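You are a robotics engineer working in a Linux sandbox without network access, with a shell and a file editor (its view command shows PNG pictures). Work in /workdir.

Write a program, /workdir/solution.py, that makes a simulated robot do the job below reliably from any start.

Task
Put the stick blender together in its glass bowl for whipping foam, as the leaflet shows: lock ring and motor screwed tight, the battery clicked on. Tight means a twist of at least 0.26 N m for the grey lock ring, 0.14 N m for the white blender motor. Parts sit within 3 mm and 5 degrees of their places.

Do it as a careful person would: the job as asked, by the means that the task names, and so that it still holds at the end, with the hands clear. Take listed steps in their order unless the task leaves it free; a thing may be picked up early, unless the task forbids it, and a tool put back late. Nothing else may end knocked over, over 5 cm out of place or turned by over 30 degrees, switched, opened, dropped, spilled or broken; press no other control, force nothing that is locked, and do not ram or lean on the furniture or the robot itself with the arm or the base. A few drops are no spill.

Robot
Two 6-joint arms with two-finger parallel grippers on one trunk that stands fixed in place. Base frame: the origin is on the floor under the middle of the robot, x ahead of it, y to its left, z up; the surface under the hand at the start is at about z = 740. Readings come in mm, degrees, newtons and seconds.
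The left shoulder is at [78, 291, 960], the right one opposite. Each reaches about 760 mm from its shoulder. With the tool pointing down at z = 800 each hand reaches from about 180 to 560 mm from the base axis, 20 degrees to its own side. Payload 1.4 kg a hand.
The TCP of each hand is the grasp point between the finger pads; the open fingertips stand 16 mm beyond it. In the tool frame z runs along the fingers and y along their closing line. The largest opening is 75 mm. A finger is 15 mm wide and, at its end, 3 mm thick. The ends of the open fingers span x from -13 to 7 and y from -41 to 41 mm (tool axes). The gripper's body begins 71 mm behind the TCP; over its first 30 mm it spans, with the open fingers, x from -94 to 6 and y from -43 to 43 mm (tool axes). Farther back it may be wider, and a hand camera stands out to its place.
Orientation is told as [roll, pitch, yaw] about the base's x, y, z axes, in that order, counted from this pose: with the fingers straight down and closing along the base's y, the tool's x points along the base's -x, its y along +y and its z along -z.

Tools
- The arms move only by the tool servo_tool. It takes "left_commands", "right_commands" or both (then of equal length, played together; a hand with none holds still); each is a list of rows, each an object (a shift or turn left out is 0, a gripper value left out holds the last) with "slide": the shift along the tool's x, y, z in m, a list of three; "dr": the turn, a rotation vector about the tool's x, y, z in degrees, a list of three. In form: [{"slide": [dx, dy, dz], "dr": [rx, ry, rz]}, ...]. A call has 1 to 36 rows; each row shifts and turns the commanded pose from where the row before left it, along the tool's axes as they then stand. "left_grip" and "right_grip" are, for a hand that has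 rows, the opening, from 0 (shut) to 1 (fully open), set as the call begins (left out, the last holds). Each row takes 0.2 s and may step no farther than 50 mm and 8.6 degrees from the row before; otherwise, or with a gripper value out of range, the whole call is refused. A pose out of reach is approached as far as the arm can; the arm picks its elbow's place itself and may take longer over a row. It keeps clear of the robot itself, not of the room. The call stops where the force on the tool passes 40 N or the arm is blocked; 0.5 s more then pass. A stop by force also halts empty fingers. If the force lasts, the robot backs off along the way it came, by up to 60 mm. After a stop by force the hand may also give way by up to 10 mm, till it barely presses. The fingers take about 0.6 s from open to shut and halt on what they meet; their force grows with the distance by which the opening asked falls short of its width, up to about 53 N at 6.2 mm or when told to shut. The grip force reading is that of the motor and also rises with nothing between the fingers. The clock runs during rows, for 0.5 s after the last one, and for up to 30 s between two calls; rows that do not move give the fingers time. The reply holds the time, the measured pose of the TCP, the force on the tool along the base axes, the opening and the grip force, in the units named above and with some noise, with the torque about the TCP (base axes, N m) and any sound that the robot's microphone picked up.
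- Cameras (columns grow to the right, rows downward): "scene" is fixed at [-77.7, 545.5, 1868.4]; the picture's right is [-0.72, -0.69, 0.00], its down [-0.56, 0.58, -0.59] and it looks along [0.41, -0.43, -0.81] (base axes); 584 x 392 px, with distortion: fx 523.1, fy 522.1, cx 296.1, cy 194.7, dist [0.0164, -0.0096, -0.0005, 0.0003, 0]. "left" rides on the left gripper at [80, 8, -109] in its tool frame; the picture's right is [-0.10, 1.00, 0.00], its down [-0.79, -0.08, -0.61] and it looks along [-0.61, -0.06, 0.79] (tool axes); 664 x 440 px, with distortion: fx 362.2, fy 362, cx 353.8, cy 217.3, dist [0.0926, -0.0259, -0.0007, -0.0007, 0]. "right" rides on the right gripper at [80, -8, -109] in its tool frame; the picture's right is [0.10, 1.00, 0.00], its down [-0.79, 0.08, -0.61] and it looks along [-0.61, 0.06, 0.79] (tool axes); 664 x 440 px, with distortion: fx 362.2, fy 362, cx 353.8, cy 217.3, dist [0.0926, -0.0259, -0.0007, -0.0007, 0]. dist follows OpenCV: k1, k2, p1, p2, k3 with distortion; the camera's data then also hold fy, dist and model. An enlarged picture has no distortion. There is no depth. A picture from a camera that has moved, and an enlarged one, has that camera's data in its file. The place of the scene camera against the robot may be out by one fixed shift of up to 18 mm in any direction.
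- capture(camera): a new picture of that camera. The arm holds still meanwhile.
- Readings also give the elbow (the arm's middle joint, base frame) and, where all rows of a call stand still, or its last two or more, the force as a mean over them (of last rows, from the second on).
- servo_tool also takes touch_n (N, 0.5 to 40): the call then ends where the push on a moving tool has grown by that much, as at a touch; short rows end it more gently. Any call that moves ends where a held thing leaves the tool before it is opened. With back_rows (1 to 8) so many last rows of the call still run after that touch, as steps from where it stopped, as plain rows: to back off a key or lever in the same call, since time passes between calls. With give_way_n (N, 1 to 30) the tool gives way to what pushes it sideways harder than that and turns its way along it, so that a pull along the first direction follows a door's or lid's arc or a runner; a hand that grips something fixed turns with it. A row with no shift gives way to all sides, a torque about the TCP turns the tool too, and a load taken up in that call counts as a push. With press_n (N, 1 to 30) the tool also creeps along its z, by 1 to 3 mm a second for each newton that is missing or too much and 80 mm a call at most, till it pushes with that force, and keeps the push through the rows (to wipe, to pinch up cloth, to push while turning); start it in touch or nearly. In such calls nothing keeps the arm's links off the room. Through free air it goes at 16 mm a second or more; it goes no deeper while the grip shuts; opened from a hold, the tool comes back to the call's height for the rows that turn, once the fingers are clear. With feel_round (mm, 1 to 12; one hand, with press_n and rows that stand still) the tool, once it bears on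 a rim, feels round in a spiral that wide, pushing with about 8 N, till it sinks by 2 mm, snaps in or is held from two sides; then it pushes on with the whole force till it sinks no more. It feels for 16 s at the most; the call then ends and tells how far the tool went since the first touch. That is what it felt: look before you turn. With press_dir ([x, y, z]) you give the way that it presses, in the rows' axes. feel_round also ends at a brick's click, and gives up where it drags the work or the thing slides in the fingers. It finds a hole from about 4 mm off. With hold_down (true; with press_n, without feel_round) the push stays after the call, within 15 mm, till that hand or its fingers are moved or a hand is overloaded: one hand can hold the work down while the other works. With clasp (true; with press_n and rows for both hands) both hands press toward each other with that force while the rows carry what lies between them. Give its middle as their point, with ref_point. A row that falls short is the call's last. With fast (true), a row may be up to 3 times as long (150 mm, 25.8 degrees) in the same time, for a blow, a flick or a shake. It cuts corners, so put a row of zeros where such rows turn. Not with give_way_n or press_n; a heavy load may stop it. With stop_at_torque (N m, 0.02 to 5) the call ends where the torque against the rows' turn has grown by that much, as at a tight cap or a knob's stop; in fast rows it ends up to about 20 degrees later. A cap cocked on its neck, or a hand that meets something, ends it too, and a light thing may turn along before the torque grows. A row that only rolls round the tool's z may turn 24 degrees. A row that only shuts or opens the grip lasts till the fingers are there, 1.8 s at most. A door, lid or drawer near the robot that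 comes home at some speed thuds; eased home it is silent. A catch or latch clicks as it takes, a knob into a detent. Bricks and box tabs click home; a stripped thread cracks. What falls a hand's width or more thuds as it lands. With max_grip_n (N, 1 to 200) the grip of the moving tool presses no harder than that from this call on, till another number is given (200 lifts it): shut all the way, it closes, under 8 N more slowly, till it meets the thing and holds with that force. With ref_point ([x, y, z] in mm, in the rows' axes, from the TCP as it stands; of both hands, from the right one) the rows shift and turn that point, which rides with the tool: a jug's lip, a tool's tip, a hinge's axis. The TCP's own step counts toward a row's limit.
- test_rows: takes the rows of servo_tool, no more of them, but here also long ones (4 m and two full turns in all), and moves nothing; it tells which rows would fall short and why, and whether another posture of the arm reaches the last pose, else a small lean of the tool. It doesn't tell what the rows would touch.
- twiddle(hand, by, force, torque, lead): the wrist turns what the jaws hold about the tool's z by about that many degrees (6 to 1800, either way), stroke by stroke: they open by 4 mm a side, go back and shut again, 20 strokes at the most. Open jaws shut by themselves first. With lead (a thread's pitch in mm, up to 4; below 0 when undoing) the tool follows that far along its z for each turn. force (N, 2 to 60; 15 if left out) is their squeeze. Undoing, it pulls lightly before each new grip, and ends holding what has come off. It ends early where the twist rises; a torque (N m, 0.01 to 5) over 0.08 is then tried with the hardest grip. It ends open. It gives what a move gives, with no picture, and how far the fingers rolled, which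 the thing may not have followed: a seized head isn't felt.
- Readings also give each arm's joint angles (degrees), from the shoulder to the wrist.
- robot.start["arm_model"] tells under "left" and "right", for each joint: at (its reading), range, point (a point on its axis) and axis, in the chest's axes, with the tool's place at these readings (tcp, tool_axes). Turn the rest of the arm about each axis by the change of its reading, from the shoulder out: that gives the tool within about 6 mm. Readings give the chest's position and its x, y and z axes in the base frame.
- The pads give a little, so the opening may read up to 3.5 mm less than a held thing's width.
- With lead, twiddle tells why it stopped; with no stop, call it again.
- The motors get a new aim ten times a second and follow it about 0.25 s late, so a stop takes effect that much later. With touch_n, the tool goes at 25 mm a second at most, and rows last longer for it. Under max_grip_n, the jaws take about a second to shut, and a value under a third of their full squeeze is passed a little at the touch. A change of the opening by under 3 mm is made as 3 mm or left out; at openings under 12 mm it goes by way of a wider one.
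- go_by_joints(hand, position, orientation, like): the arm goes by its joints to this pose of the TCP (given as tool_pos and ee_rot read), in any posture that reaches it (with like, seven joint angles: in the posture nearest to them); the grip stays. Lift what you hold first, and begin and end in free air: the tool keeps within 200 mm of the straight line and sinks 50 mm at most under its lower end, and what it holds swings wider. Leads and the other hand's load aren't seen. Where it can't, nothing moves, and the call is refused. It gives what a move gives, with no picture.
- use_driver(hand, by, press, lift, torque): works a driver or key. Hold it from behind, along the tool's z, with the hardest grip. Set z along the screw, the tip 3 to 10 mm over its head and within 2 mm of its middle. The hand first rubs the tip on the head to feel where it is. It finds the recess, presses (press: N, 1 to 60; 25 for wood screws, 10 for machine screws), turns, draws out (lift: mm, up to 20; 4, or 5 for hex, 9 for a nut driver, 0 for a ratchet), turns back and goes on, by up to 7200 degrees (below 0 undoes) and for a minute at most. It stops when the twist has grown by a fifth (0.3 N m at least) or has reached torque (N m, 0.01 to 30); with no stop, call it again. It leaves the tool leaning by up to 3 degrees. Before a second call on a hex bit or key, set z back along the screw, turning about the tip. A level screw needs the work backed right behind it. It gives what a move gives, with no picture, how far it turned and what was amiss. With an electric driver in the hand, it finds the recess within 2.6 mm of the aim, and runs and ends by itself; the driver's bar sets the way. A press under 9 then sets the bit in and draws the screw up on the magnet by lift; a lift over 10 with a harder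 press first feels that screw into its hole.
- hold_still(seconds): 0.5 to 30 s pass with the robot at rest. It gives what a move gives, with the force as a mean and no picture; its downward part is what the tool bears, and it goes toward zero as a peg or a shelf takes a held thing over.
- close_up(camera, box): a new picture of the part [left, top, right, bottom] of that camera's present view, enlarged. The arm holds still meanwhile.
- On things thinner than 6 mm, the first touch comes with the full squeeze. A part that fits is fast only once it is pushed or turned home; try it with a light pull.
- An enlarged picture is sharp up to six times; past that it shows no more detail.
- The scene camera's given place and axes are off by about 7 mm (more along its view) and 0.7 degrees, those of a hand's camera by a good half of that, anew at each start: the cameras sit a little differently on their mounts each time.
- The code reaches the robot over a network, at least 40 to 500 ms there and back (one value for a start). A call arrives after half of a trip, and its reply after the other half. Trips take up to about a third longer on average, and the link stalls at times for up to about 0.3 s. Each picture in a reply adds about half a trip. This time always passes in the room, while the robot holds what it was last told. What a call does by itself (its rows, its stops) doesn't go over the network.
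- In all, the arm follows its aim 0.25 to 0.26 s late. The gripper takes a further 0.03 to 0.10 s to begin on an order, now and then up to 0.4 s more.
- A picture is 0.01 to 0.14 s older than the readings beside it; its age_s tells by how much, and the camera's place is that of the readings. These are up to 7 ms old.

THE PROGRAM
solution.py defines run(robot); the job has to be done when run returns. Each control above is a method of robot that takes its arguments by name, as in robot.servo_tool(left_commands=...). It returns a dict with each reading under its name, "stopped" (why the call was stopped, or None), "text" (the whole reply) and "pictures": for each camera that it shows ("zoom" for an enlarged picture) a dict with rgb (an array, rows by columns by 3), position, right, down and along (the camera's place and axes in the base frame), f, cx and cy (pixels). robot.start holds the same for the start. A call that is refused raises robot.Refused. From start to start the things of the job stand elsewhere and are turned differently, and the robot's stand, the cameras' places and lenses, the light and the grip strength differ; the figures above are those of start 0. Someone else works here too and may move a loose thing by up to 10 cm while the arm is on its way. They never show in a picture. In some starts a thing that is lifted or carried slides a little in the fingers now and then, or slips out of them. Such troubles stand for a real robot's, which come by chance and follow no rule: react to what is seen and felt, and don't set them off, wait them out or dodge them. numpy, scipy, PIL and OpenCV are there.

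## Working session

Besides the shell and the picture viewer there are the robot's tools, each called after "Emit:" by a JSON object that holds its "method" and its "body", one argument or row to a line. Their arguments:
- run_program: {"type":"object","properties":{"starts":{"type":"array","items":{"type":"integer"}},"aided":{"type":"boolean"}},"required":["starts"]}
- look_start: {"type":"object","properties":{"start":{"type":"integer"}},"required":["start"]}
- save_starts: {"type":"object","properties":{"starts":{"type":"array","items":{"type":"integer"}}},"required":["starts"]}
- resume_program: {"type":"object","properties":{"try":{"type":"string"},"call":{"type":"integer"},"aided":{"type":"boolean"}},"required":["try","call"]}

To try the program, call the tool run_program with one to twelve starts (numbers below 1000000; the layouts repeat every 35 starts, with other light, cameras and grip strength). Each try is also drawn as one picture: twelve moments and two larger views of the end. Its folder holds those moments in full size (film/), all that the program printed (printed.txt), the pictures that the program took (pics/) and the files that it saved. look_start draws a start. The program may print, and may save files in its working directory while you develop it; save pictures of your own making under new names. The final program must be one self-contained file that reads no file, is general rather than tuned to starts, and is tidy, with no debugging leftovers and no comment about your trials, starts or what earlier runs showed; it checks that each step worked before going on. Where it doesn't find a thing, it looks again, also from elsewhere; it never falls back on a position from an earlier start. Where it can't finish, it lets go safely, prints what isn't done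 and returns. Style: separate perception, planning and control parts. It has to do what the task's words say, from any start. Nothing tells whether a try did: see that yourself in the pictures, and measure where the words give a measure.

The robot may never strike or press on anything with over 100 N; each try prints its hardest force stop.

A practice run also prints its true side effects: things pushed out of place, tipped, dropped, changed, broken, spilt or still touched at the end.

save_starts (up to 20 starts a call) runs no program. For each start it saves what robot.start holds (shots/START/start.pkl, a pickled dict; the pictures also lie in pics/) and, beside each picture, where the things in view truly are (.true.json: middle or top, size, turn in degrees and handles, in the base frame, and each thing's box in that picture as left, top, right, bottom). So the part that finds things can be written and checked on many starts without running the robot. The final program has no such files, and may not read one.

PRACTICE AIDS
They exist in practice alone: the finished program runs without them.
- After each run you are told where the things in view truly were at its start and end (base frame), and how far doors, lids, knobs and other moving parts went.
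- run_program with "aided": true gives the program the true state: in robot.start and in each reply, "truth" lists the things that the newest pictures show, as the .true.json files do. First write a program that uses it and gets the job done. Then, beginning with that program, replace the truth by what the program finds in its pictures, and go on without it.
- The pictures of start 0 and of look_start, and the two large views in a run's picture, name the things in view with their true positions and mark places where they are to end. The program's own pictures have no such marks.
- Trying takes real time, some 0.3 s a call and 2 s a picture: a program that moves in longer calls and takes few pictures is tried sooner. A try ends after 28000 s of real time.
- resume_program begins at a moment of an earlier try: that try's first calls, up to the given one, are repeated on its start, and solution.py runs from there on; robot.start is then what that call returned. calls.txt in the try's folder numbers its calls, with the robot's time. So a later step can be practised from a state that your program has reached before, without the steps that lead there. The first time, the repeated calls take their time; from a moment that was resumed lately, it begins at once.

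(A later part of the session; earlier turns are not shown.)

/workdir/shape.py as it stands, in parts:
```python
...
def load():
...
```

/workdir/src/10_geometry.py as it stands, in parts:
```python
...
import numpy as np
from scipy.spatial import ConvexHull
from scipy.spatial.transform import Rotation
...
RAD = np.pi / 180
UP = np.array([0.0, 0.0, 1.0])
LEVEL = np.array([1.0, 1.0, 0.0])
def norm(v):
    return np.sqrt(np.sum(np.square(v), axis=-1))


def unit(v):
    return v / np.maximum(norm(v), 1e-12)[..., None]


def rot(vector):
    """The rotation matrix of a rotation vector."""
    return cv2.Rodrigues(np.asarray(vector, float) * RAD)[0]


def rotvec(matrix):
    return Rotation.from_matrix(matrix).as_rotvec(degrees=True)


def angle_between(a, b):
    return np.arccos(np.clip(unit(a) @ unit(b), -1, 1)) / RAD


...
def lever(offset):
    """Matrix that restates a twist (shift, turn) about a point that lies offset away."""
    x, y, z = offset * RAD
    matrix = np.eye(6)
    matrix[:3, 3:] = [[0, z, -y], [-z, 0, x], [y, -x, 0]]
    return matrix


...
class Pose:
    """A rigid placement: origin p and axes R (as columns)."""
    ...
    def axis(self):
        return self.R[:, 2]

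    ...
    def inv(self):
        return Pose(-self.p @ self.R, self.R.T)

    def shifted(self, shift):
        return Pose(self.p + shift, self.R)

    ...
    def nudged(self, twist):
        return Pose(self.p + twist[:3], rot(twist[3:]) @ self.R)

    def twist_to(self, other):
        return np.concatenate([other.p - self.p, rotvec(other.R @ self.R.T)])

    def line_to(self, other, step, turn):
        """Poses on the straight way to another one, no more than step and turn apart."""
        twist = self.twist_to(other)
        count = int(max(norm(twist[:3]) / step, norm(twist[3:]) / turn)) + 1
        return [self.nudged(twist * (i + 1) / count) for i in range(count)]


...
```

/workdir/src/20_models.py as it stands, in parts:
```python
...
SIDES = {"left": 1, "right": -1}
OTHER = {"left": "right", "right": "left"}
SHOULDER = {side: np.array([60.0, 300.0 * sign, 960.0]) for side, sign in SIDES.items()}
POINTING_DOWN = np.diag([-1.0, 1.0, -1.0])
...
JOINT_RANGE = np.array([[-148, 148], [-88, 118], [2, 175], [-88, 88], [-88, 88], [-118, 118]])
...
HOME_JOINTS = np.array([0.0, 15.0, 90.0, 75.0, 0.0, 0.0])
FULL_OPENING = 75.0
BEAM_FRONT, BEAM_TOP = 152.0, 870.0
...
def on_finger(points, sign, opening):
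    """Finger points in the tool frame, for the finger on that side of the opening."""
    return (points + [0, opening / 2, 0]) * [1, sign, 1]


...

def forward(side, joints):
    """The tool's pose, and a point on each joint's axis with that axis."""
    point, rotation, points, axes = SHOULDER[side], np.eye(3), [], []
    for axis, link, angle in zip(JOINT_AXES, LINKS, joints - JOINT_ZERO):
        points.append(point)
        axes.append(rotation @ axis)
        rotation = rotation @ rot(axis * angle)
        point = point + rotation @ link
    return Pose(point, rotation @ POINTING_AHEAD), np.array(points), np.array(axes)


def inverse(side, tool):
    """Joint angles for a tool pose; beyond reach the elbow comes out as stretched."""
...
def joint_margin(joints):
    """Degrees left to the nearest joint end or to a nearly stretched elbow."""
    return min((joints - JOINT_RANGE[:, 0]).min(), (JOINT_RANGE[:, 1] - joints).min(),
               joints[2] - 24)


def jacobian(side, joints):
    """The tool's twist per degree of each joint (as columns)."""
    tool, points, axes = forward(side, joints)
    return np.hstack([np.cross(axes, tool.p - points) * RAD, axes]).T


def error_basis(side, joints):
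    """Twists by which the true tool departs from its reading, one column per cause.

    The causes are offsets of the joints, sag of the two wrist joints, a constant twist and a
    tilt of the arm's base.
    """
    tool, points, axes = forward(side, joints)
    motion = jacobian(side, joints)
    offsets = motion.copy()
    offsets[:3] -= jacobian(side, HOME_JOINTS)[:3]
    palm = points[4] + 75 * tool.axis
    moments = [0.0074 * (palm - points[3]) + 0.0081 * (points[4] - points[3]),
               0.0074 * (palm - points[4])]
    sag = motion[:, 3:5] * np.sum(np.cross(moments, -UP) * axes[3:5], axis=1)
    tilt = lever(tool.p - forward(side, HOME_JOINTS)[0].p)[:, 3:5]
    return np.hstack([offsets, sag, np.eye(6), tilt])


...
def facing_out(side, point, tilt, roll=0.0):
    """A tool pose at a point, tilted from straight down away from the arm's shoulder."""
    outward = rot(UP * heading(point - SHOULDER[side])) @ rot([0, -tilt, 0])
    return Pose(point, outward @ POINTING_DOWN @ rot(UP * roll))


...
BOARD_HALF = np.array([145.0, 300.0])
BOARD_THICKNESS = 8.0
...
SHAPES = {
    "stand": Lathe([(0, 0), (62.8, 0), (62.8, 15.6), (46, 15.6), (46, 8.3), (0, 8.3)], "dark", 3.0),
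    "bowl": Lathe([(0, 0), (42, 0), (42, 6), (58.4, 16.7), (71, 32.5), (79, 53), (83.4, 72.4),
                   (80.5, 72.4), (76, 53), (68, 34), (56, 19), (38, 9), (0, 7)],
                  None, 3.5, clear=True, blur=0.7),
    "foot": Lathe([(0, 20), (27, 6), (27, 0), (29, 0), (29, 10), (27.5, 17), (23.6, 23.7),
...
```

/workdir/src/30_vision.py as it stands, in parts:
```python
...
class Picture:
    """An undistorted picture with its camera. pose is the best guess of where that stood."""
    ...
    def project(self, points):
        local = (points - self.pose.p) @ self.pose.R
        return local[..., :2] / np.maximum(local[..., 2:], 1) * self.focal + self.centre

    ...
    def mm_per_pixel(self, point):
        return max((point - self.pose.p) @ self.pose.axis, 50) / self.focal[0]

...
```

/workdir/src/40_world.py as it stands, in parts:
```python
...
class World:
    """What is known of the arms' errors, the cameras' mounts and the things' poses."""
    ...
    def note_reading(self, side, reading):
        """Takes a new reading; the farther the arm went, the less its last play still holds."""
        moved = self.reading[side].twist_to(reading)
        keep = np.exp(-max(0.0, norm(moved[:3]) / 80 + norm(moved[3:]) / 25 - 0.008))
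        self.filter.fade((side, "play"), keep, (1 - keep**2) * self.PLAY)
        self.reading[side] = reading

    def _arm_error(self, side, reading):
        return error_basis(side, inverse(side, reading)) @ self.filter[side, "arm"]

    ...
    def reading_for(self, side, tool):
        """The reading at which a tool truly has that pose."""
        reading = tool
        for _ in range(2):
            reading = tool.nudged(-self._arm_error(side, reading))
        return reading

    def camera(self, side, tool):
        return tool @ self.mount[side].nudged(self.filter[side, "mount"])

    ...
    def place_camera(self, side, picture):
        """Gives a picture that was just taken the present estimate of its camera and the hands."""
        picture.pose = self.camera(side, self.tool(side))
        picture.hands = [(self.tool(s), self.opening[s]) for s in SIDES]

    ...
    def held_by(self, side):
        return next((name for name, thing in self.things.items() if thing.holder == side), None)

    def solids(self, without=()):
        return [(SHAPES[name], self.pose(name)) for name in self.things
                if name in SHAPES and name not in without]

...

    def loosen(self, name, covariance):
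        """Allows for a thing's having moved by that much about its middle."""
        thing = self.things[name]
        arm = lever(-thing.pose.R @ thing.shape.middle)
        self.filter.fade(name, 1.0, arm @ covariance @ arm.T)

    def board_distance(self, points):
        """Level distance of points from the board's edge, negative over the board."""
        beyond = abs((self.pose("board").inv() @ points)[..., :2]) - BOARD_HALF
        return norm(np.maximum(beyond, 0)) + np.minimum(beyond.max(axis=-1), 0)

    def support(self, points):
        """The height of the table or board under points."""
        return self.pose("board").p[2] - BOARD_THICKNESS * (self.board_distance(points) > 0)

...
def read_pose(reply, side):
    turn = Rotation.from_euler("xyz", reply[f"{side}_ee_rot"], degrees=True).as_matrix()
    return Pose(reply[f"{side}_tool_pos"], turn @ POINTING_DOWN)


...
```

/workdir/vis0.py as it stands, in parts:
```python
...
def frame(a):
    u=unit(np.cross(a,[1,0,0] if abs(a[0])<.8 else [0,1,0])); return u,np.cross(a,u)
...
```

```bash
cd /workdir && python3 - <<'E'
s=open('src/20_models.py').read()
s=s.replace('''def forward(side, joints):''','''# Spheres (x, y, z, radius) in the tool frame that stand for the hand in tests of clearance.
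FINGER_POINTS = np.array([
    (x, y, z) for z, back, thick, count in (
        (16, -6, 2.8, 3), (10, -11, 3.8, 3), (3, -17, 5, 4), (-4, -23, 6.3, 4), (-12, -30, 7.6, 5),
        (-22, -40, 12, 5), (-33, -52, 16, 5), (-44, -68, 21, 6), (-56, -97, 24, 7))
    for x in np.linspace(6, back, count) for y in (0, thick)])
HAND_SPHERES = np.array([(x, y, -72, 12) for x in np.linspace(-84, -3, 5) for y in (-42, -21, 0, 21, 42)]
                        + [(-44, 0, z, 40) for z in (-105, -135, -165, -195)]
                        + [(80, 0, -112, 24), (50, 0, -120, 18), (20, 0, -125, 18)])


def hand_spheres(tool, opening):
    fingers = np.vstack([on_finger(FINGER_POINTS, sign, opening) for sign in (1, -1)])
    spheres = np.vstack([np.pad(fingers, ((0, 0), (0, 1))), HAND_SPHERES])
    return np.column_stack([tool @ spheres[:, :3], spheres[:, 3]])


def link_spheres(side, joints):
    points = forward(side, joints)[1]
    centres = np.vstack([np.linspace(a, b, int(norm(b - a) / 35) + 2)
                         for a, b in zip(points[1:4], points[2:5])])
    return np.column_stack([centres, np.full(len(centres), 42.0)])


def forward(side, joints):''')
s=s.replace('''def error_basis(side, joints):''','''HOME_MOTION = jacobian("left", HOME_JOINTS)
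HOME_PLACE = {side: forward(side, HOME_JOINTS)[0].p for side in SIDES}


def error_basis(side, joints):''')
s=s.replace('''    motion = jacobian(side, joints)
    offsets = motion.copy()
    offsets[:3] -= jacobian(side, HOME_JOINTS)[:3]''','''    motion = jacobian(side, joints)
    offsets = motion.copy()
    offsets[:3] -= HOME_MOTION[:3]''')
s=s.replace("lever(tool.p - forward(side, HOME_JOINTS)[0].p)","lever(tool.p - HOME_PLACE[side])")
s=s.rstrip()+'''


@dataclass(frozen=True)
class Joint:
    """How a part goes on its base: its height there, and how far above that they first meet."""
    base: str
    height: float
    lead: float


JOINTS = {
    "bowl": Joint("stand", 8.3, 7.3),
    "foot": Joint("bowl", 8.0, 0.0),
    "lid": Joint("bowl", 65.9, 6.5),
    "bush": Joint("lid", 13.5, 14.0),
    "ring": Joint("lid", 15.0, 16.5),
    "coupling": Joint("foot", 118.0, 13.5),
    "motor": Joint("foot", 118.5, 13.0),
    "battery": Joint("motor", 100.0, 7.5),
}


'''
open('src/20_models.py','w').write(s)
E
cat > src/50_planning.py <<'E'
# ======================================================================================
# Planning: clear poses and routes, grasps, viewpoints and free places
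# ======================================================================================

class Setback(Exception):
    """A step did not work out; it may be tried again after a fresh look."""


@dataclass(frozen=True)
class Hold:
    """A way to hold a thing.

    tip: height in the thing down to which the fingers reach
    depth: the tool's z at which the pads bear on it
    lean: angle between the fingers and its axis, about the closing line
    radius, slant: for a hold on its wall, where that lies and how it slants
    """
    tip: float
    depth: float
    lean: float
    width: float
    opening: float
    radius: float = 0.0
    slant: float = 0.0

    def tool(self):
        """The tool's pose in the thing's frame."""
        lean = self.lean * RAD
        height = self.tip + (16 - self.depth) * np.cos(lean) + 6 * abs(np.sin(lean))
        turn = rot([-self.slant, 0, 0]) @ rot([0, -self.lean, 0]) @ POINTING_DOWN
        return Pose([0, self.radius, height], turn) @ Pose([0, 0, -self.depth])


LEANS = (0, 12, 24, 36, 48, 60, -12)
UPRIGHT_HOLDS = {
    "stand": [Hold(10.0, 13, lean, 16.5, 38, 54.5 * sign) for lean in LEANS for sign in (1, -1)],
    "bowl": [Hold(48, 6, lean, 5, 32, 78.8 * sign, 13 * sign) for lean in LEANS for sign in (1, -1)],
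    "foot": [Hold(92, 4, lean, 34, 60) for lean in LEANS],
    "lid": [Hold(12.5, 9, lean, 49.8, 72) for lean in LEANS],
    "bush": [Hold(9, 10, lean, 49, 70) for lean in LEANS],
    "ring": [Hold(5, 9, lean, 59, 75) for lean in LEANS],
    "coupling": [Hold(14, 11, lean, 16, 36) for lean in LEANS],
    "motor": [Hold(72, 4, lean, 47, 70) for lean in LEANS],
    "battery": [Hold(16, 6, lean, 47, 68) for lean in LEANS],
}
LYING_HOLDS = {
    "foot": [Hold(tip, 4, lean, 34, 56) for lean in (50, 60, 70, 80, 90) for tip in (90, 75)],
    "coupling": [Hold(11, 11, lean, 16, 32) for lean in (45, 55, 65, 75, 90)],
    "motor": [Hold(tip, 2, lean, 48, 70) for lean in (50, 60, 70, 80, 90) for tip in (45, 30, 65)],
    "battery": [Hold(14, 4, lean, 47, 68) for lean in (50, 60, 70, 80, 90)],
}


def is_upright(pose):
    return angle_between(pose.axis, UP) < 45


def about_axis(pose, step):
    """The same pose of a round thing, turned about its axis in steps."""
    return [pose @ Pose(R=rot(UP * turn)) for turn in np.arange(0, 360, step)]


class Surroundings:
    """What one hand has to keep clear of, and the poses and routes that do."""

    FLOOR_BONUS = 5.0
    ROOMY = 25.0
    DRAWN_UP = np.array([-5.0, 75.0, 75.0])

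    def __init__(self, world, side, without=(), alone=False):
        self.world, self.side = world, side
        self.load = world.things.get(world.held_by(side))
        self.solids = [(shape, pose.inv())
                       for shape, pose in world.solids([*without, world.held_by(side)])]
        other = OTHER[side]
        joints = parked(other) if alone else inverse(other, world.reading[other])
        hand = hand_spheres(world.tool(other, forward(other, joints)[0]), world.opening[other])
        fingers = hand[:-len(HAND_SPHERES):5] + [0, 0, 0, 5]
        self.other_arm = np.vstack([fingers, hand[-len(HAND_SPHERES):], link_spheres(other, joints)])

    def gap(self, spheres):
        """The least distance of some spheres from anything; the floor may be nearer."""
        points, radii = spheres[:, :3], spheres[:, 3]
        x, _, z = (self.world.pose("board").inv() @ points).T
        floor = np.minimum(z + BOARD_THICKNESS, np.maximum(z, self.world.board_distance(points) - 3))
        leaflet = (BOARD_HALF[0] - x) * 0.87 + z * 0.45
        beam = np.maximum(points[:, 0] - BEAM_FRONT, points[:, 2] - BEAM_TOP) - 10
        arm = (cdist(points, self.other_arm[:, :3]) - self.other_arm[:, 3]).min(axis=1) - 15
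        least = (np.min([floor + self.FLOOR_BONUS, leaflet, beam, arm], axis=0) - radii).min()
        for shape, to_local in self.solids:
            local = to_local @ points
            near = norm(local - shape.middle) - radii < np.hypot(shape.radius, shape.height / 2) + least
            if near.any():
                least = min(least, (shape.distance(local[near]) - radii[near]).min())
        return least

    def posture(self, tool):
        return inverse(self.side, self.world.reading_for(self.side, tool))

    def margin(self, tool):
        """Degrees that the joints have left when the tool truly has that pose."""
        rough = joint_margin(inverse(self.side, tool))
        return rough if abs(rough) > 18 else joint_margin(self.posture(tool))

    def hand_gap(self, tool, opening, loaded=False):
        spheres = [hand_spheres(tool, opening), link_spheres(self.side, inverse(self.side, tool))]
        if loaded and self.load:
            skin = tool @ self.load.pose @ self.load.shape.skin
            spheres.append(np.column_stack([skin, np.full(len(skin), self.load.shape.radius / 15)]))
        return self.gap(np.vstack(spheres))

    def _lifted(self, joints, height):
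        """A posture near this one with the tool at least that high."""
        for share in np.linspace(0, 1, 11):
            drawn = joints.copy()
            drawn[1:4] += share * (self.DRAWN_UP - joints[1:4])
            tool = forward(self.side, drawn)[0]
            lifted = inverse(self.side, tool.shifted(UP * max(0, height - tool.p[2])))
            if joint_margin(lifted) > 3:
                return lifted
        return drawn

    def _detours(self, start, goal):
        yield []
        lowest = min(forward(self.side, joints)[0].p[2] for joints in (start, goal))
        for height in np.arange(lowest + 40, 1160, 45):
            yield [self._lifted(start, height), self._lifted(goal, height)]
        yield [self._lifted(start, 1000), parked(self.side), self._lifted(goal, 1000)]
        random = np.random.default_rng(0)
        for _ in range(25):
            yield [self._lifted(np.clip(joints + random.normal(size=6) * 8, *(JOINT_RANGE + [4, -4]).T),
                                random.uniform(lowest, 1100)) for joints in (start, goal)]

    def route(self, goal, opening):
        """Postures that lead from the present one to the goal, well clear of everything."""
        def gap(joints):
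            tool = self.world.tool(self.side, forward(self.side, joints)[0])
            return self.hand_gap(tool, opening, loaded=True)

        start = inverse(self.side, self.world.reading[self.side])
        first, last = gap(start), gap(goal)
        best, least = None, 0.8
        for detour in self._detours(start, goal):
            corners = [start, *detour, goal]
            checks = np.vstack([start, *(joint_line(a, b, 2.0) for a, b in zip(corners, corners[1:]))])
            lack = 0.0
            for index, joints in enumerate(checks[1:-1], 1):
                wanted = min(self.ROOMY, first + 2 * index, last + 2 * (len(checks) - 1 - index))
                lack = max(lack, (wanted - gap(joints)) / max(wanted, 5))
                if lack > least:
                    break
            if lack < least:
                best, least = corners, lack
            if least < 0.15:
                break
        if best is None:
            raise Setback(f"the {self.side} hand has no clear way")
        return np.vstack([joint_line(a, b, 3.5) for a, b in zip(best, best[1:])])

    def placement(self, held, seat, rise, opening, roll=0.0):
        """The best tool pose that sets a thing, held like that, down on a seat from rise above it.

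        Returns its merit and the pose, or None; roll is the wrist's preferred angle.
        """
        options = []
        for turned in about_axis(seat, 10):
            tool = turned @ held.inv()
            margin = min(self.margin(tool), self.margin(tool.shifted(seat.axis * rise)))
            if margin > 4:
                gap = min(self.hand_gap(tool.shifted(seat.axis * up), opening) for up in (0, rise))
                joints = inverse(self.side, tool)
                if gap > 2:
                    options.append((min(gap, 20) / 2 + min(margin, 15) / 2
                                    - (abs(joints[5] - roll) + abs(joints[4])) / 60, tool))
        return max(options, key=lambda option: option[0], default=None)


def joint_line(start, goal, step):
    """Postures after start up to goal; step bounds the tool's way, in degrees at the shoulder."""
    change = goal - start
    size = max(norm(change * [1.1, 1.1, 0.9, 0.5, 0.4, 0.4]), abs(change[1] + change[2]),
               0.45 * np.hypot(change[1:4].sum(), abs(change[[0, 4, 5]]).sum()))
    return np.linspace(start, goal, int(size / step) + 2)[1:]


def parked(side):
    return inverse(side, facing_out(side, np.array([240.0, 420.0 * SIDES[side], 1010.0]), 8))


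@dataclass
class Grasp:
    side: str
    hold: Hold
    tool: Pose
    merit: float

    def backed_off(self, distance):
        return self.tool.shifted(unit(UP - 0.6 * self.tool.axis) * distance)


def plan_grasp(world, name, suits, sides=SIDES, near=None):
    """The best grasp of a thing, or None.

    suits(room, hold) gives the merit of a hold for what comes next, or None if it won't do.
    near is an earlier grasp from which this one should hardly differ.
    """
    pose, grasps = world.pose(name), []
    holds = UPRIGHT_HOLDS[name] if is_upright(pose) else LYING_HOLDS.get(name, [])
    for side in sides:
        room = Surroundings(world, side, alone=True)
        for hold in [near.hold] if near else holds:
            options = []
            for turned in about_axis(pose, 5 if near else 10):
                grasp = Grasp(side, hold, turned @ hold.tool(), 0.0)
                change = norm(near.tool.twist_to(grasp.tool)[3:]) if near else 0.0
                if change > 25 or grasp.tool.axis[2] > -0.3 or abs(grasp.tool.R[2, 1]) > 0.55:
                    continue
                margin = min(room.margin(grasp.tool), room.margin(grasp.backed_off(45)) + 2)
                if margin < (3 if near else 5):
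                    continue
                gap = min(room.hand_gap(grasp.backed_off(d), hold.opening) for d in (0, 12, 28, 45))
                grasp.merit = (2 * min(gap, 6) + min(margin, 15) / 3 - change / 5
                               - 6 * abs(grasp.tool.R[2, 1]) - abs(hold.lean) / 12)
                if gap > 1.5:
                    options.append(grasp)
            merit = suits(room, hold) if options else None
            if merit is not None:
                grasps.append(max(options, key=lambda grasp: grasp.merit))
                grasps[-1].merit += merit
    return max(grasps, key=lambda grasp: grasp.merit, default=None)


def plan_viewpoint(world, side, point, size):
    """A pose from which this hand's camera sees a point from the side, across the other's view."""
    room, worker = Surroundings(world, side), world.tool(OTHER[side])
    other_sight = unit((point - world.camera(OTHER[side], worker).p) * LEVEL)
    options = []
    for tilt, swerve, roll, distance in itertools.product(
            (25, 40, 55, 70), range(-60, 61, 15), (0, -40, 40, -80, 80), (60, 90, 125, 165)):
        tool = facing_out(side, point, tilt, roll).turned(rot(UP * swerve), point)
        tool = tool @ Pose([0.4 * distance - 35, 0, -distance])
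        sight = point - world.camera(side, tool).p
        across = abs(np.cross(other_sight, unit(sight * LEVEL))[2])
        dip = angle_between(sight, UP) - 90
        merit = 2 * across - abs(dip - 25) / 25 - abs(norm(sight) - 2.6 * size) / 100 - abs(roll) / 400
        options.append((merit, tool))
    for _, tool in sorted(options, key=lambda option: -option[0]):
        if room.margin(tool) > 5 and room.hand_gap(tool, FULL_OPENING) > 18:
            return tool
    return None


def free_room(world, places, without):
    """Level distance of places on the table from the nearest thing."""
    skins = np.vstack([pose @ shape.skin for shape, pose in world.solids(without)])
    return cdist(places[:, :2], skins[:, :2]).min(axis=1)


def table_places(world, xs, ys):
    places = np.array(list(itertools.product(xs, ys, [0.0])))
    places[:, 2] = world.support(places)
    return places


SITE_ROOM = 128.0


def choose_site(world):
    """A place for the stand over which both hands can point straight down."""
    places = table_places(world, range(255, 380, 5), range(-150, 151, 5))
    left, right = (norm((places - SHOULDER[side])[:, :2]) for side in SIDES)
    cost = (np.maximum(left - 440, 0) + np.maximum(right - 375, 0)) / 10
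    cost += norm(places[:, :2] - [295, -40]) / 200 + np.maximum(72 - world.board_distance(places), 0)
    for name in SHAPES.keys() - {"stand"}:
        room = free_room(world, places, SHAPES.keys() - {name})
        cost += (room < SITE_ROOM) * (0.3 if name == "motor" else 1.0) + 10 / np.maximum(room, SITE_ROOM)
    return places[cost.argmin()]


def parking_places(world, side, name, site):
    """Free places out of the way where that hand may stand a thing up, the best first."""
    places = table_places(world, range(240, 560, 20), range(-520, 421, 20))
    room = np.minimum(free_room(world, places, [name]), norm((places - site)[:, :2]) - SITE_ROOM)
    usable = (room > SHAPES[name].radius + 25) & (
        abs(world.board_distance(places)) > SHAPES[name].radius + 12)
    cost = norm(places[:, :2] - [330, 400 * SIDES[side]]) / 4 - np.minimum(room, 130)
    chosen = []
    for place in places[usable][cost[usable].argsort()]:
        if len(chosen) < 8 and all(norm(place - other) > 70 for other in chosen):
            chosen.append(place)
    return [Pose(place) for place in chosen]


E
sed -i 's/^from scipy.spatial import ConvexHull$/from scipy.spatial import ConvexHull\nfrom scipy.spatial.distance import cdist/' src/10_geometry.py
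cat > src/60_control.py <<'E'
# ======================================================================================
# Control: the hands
# ======================================================================================

class Hand:
    """Moves one arm and takes its pictures, keeping the world's estimate up to date.

    Poses are true poses of the tool. The command runs ahead of the wanted posture by what the
    joints' friction holds back (lead), what loads bend them (give) and what was left over (trim).
    """

    FRICTION = np.array([0.12, 0.25, 0.22, 0.5, 0.5, 0.5])
    STIFFNESS = np.array([80.0, 80.0, 80.0, 10.0, 10.0, 10.0]) * RAD

    def __init__(self, robot, world, side):
        self.robot, self.world, self.side = robot, world, side
        self.command = world.reading[side]
        self.wanted = inverse(side, self.command)
        self.lead, self.trim, self.wrench = np.zeros(6), np.zeros(6), np.zeros(6)
        self.reply = robot.start

    # ---- readings

    @property
    def tool(self):
        return self.world.tool(self.side)

    @property
    def joints(self):
        return inverse(self.side, self.world.reading[self.side])

    @property
    def opening(self):
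        return self.world.opening[self.side]

    @property
    def force(self):
        return np.array(self.reply.get(f"{self.side}_mean force", self.reply[f"{self.side}_ft_force"]))

    @property
    def moment(self):
        return np.array(self.reply[f"{self.side}_moment"])

    def heard(self, sound):
        return sound in self.reply["text"].lower()

    # ---- rows

    def _play(self, commands, grip=None, **options):
        """Sends commanded poses as rows; tells whether they ran to their end."""
        if grip is not None:
            options[f"{self.side}_grip"] = float(np.clip(grip / FULL_OPENING, 0, 1))
        for first in range(0, len(commands), 36):
            rows = []
            for command in commands[first:first + 36]:
                step, self.command = self.command.inv() @ command, command
                rows.append({"slide": (step.p / 1000).round(7).tolist(),
                             "dr": rotvec(step.R).round(5).tolist()})
            self.reply = self.robot.servo_tool(**{f"{self.side}_commands": rows}, **options)
            self.world.note_reply(self.reply)
            if self.reply["stopped"] or self.heard("out of reach"):
                self.command, self.wanted = self.world.reading[self.side], self.joints
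                self.lead[:] = 0
                return False
        return True

    def _give(self, joints, wrench):
        motion = jacobian(self.side, joints)
        return (motion[:3].T @ wrench[:3] / (1000 * RAD) + motion[3:].T @ wrench[3:]) / self.STIFFNESS

    def _bearing(self):
        """The force and moment with which the hand bears what it holds."""
        name = self.world.held_by(self.side)
        if name is None:
            return np.zeros(6)
        force = UP * SHAPES[name].weight
        return np.concatenate([force, np.cross(self.world.middle(name) - self.tool.p, force) / 1000])

    def follow(self, postures, push=None, rest=0, **options):
        """Goes through postures, at their end pushing with a force instead of bearing its load."""
        goal = self._bearing() if push is None else np.concatenate([push, np.zeros(3)])
        commands = [self.command]
        for joints, wrench in zip(postures, np.linspace(self.wrench, goal, len(postures) + 1)[1:]):
            self.lead = np.clip(self.lead + 1.5 * (joints - self.wanted), -self.FRICTION, self.FRICTION)
            self.wanted = joints
            aim = joints + self.lead + self.trim + self._give(joints, wrench)
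            aim = np.clip(aim, *(JOINT_RANGE + [1, -1]).T)
            commands += commands[-1].line_to(forward(self.side, aim)[0], 48, 8.4)
        self.wrench = goal
        done = self._play(commands[1:] + commands[-1:] * rest, **options)
        self._check_load()
        return done

    def _check_load(self):
        name = self.world.held_by(self.side)
        if name and self.opening < 0.4 * UPRIGHT_HOLDS[name][0].width:
            self.world.forget(name)
            raise Setback(f"the {name} slipped out of the hand")

    # ---- moves

    def _posture(self, tool):
        """The posture for a true pose near the present one."""
        play = self.world.tool(self.side, self.world.reading[self.side]).twist_to(self.tool)
        return inverse(self.side, self.world.reading_for(self.side, tool.nudged(-play)))

    def travel(self, goal, grip=None):
        """Goes to a pose, or a posture, round whatever is in the way."""
        room = Surroundings(self.world, self.side)
        joints = room.posture(goal) if isinstance(goal, Pose) else goal
        self.trim[:] = 0
        if not self.follow(room.route(joints, max(self.opening, grip or 0)), rest=1, grip=grip):
            raise Setback(f"the {self.side} hand was stopped on its way")

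    def move(self, tool, step=10.0, **options):
        """Goes straight to a pose."""
        start = self.tool.nudged(self.world.reading[self.side].twist_to(forward(self.side, self.wanted)[0]))
        postures = [self._posture(pose) for pose in start.line_to(tool, step, 7.0)]
        if min(map(joint_margin, postures)) < -3:
            raise Setback(f"the {self.side} hand does not reach")
        return self.follow(postures, **options)

    def settle(self, tool, within=0.8, tries=4):
        """Trims the command until the tool has that pose; the wrist is spared small changes."""
        self.wanted = self._posture(tool)
        for _ in range(tries):
            miss = self.tool.twist_to(tool)
            if norm(miss[:3] * [1, 1, 0.7]) < within and norm(miss[3:]) < 1.0:
                return
            motion, change = jacobian(self.side, self.joints), self.wanted - self.joints
            change[3:] *= abs(change[3:]) > 0.55
            change[:3] = np.linalg.solve(motion[:3, :3], miss[:3] - motion[:3, 3:] @ change[3:])
            self.trim += 0.8 * np.clip(change, -2, 2)
            self.follow([self.wanted])

    def reach(self, tool, step=10.0, within=0.8):
        self.move(tool, step)
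        self.settle(tool, within)

    def grip(self, opening, **options):
        self._play([self.command], grip=opening, **options)

    # ---- the camera

    def picture(self, box=None):
        if box is None:
            reply = self.robot.capture(camera=self.side)
        else:
            reply = self.robot.close_up(camera=self.side, box=[float(edge) for edge in box])
        picture = Picture(reply["pictures"][self.side if box is None else "zoom"])
        self.world.note_picture(self.side, picture)
        return picture

    def picture_of(self, points, margin):
        """An enlarged picture of the part of the view that shows those points."""
        lens = self.world.lens[self.side]
        self.world.place_camera(self.side, lens)
        pixels = np.clip(lens.project(points), 0, lens.size)
        low, high = pixels.min(axis=0), pixels.max(axis=0)
        border = 2 * margin / lens.mm_per_pixel(points.mean(axis=0))
        share = max(((high - low + border) / lens.size).max(), 0.3)
        if share > 0.9:
            return self.picture()
        half = lens.size * share / 2
        middle = np.clip((low + high) / 2, half, lens.size - half)
        return self.picture([*(middle - half), *(middle + half)])


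E
python3 - <<'E'
s=open('/workdir/src/40_world.py').read()
s=s.replace('''    def _arm_error(self, side, reading):''','''    def note_reply(self, reply):
        for side in SIDES:
            self.note_reading(side, read_pose(reply, side))
            self.opening[side] = reply[f"{side}_gripper_width"]

    def note_picture(self, side, picture):
        self.note_reading(side, picture.read_pose @ self.mount[side].inv())
        self.place_camera(side, picture)

    def _arm_error(self, side, reading):''')
s=s.replace('''    def loosen(self, name, covariance):''','''    def forget(self, name):
        self.things.pop(name, None)

    def loosen(self, name, covariance):''')
open('/workdir/src/40_world.py','w').write(s)
E
python3 - <<'E'
import pickle,glob,os
os.chdir('/workdir')
for f in sorted(glob.glob('src/[1-4]*.py')): exec(open(f).read())
np.set_printoptions(precision=2,suppress=True,linewidth=200,sign=' ')
start,log=pickle.load(open('runs/010_start0/log.pkl','rb')); w=World(start)
for e in log[:8]:
    p=Picture(e['pic']); h=e['hand']; print((p.read_pose@w.mount[h].inv()).twist_to(read_pose(e['r'],h)), e['pic']['right'],e['pic']['position'],e['pic']['rgb'].shape,e['pic']['f'],e['pic']['cx'])
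E
```

```text
[-0.    0.71 -0.01  0.08  0.05 -0.06] [-0.4   0.91  0.02] [  160.7   361.6  1101.9] (441, 664, 3) 620.7 329.6
[ 0.02  0.74 -0.01  0.02 -0.02 -0.05] [-0.4   0.92  0.02] [  160.4   361.9  1101.9] (441, 664, 3) 620.7 329.6
[-0.38  0.25  0.   -0.04 -0.04  0.04] [ 0.38  0.93  0.04] [  241.6   319.   1107.8] (440, 664, 3) 362.2 353.8
[-0.52  0.83 -0.04  0.1  -0.02 -0.32] [-0.7   0.68 -0.19] [  323.6    74.   1113.1] (440, 664, 3) 362.2 353.8
[ 0.39  0.1   0.18 -0.    0.03  0.17] [ 0.12  0.99 -0.04] [  157.8   122.9  1115.6] (440, 664, 3) 362.2 353.8
[-0.68 -0.45  0.06 -0.05  0.06  0.19] [ 0.98 -0.21  0.05] [  301.8   308.8  1119. ] (440, 664, 3) 362.2 353.8
[ 0.32 -0.54  0.37 -0.03  0.05 -0.  ] [ 0.39  0.92 -0.02] [ 159.2 -365.  1102.7] (441, 664, 3) 620.7 329.6
[ 0.4  -0.28  0.02 -0.09  0.02  0.01] [ 0.39  0.92 -0.02] [ 159.6 -364.4 1103. ] (441, 664, 3) 620.7 329.6
```

```bash
cd /workdir && python3 - <<'E'
import pickle,glob,os
for f in sorted(glob.glob('src/[1-4]*.py')): exec(open(f).read())
np.set_printoptions(precision=2,suppress=True,linewidth=200,sign=' ',floatmode='fixed')
for s in (0,1,9):
  start,log=pickle.load(open(f'runs/010_start{s}/log.pkl','rb')); w=World(start)
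  for h in SIDES:
    print(s,h,'start',w.mount[h].p,rotvec(w.mount[h].R))
    for e in log:
      if e['hand']==h and (s==0 or e['tag']): m=read_pose(e['r'],h).inv()@Picture(e['pic']).read_pose; print('     ',m.p,rotvec(m.R))
print(list(e['pic']['right']),list(e['pic']['position']))
E
```

```text
0 left start [  79.60    7.83 -109.89] [-28.50 -31.38  91.75]
      [  79.96    7.29 -109.91] [-28.45 -31.43  91.66]
      [  79.92    7.13 -109.97] [-28.48 -31.34  91.70]
      [  79.07    7.73 -109.90] [-28.46 -31.34  91.81]
      [  79.92    6.52 -109.79] [-28.52 -31.27  91.42]
      [  80.01    7.97 -109.69] [-28.48 -31.45  91.91]
      [  80.01    8.62 -109.87] [-28.46 -31.36  91.96]
0 right start [  79.69   -7.07 -109.81] [-30.54 -27.74  81.02]
      [  80.32   -6.83 -109.44] [-30.60 -27.73  81.04]
      [  80.13   -7.16 -109.87] [-30.59 -27.66  81.08]
      [  79.43   -7.38 -109.70] [-30.58 -27.76  81.00]
      [  80.76   -6.54 -109.53] [-30.62 -27.83  81.28]
      [  80.18   -7.22 -109.46] [-30.55 -27.74  80.98]
      [  79.15   -8.42 -109.50] [-30.53 -27.65  80.86]
1 left start [  79.93    7.78 -109.90] [-28.37 -31.38  91.80]
      [  80.20    7.16 -109.91] [-28.42 -31.39  91.77]
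      [  80.25    7.14 -109.91] [-28.46 -31.36  91.80]
1 right start [  79.21   -7.40 -109.73] [-30.55 -27.69  81.20]
      [  79.54   -7.22 -109.69] [-30.52 -27.73  81.11]
      [  79.62   -6.90 -109.14] [-30.56 -27.70  81.11]
9 left start [  79.98    8.01 -109.98] [-28.42 -31.42  91.82]
      [  79.37    8.00 -109.99] [-28.42 -31.39  91.76]
      [  79.81    7.82 -109.87] [-28.43 -31.37  91.86]
9 right start [  81.09   -7.07 -109.68] [-30.57 -27.81  81.12]
      [  80.90   -7.58 -109.73] [-30.52 -27.80  81.10]
      [  80.84   -7.92 -109.48] [-30.51 -27.74  81.12]
[np.float64(-0.9771), np.float64(-0.2057), np.float64(-0.053)] [np.float64(299.4), np.float64(-308.5), np.float64(1118.9)]
```

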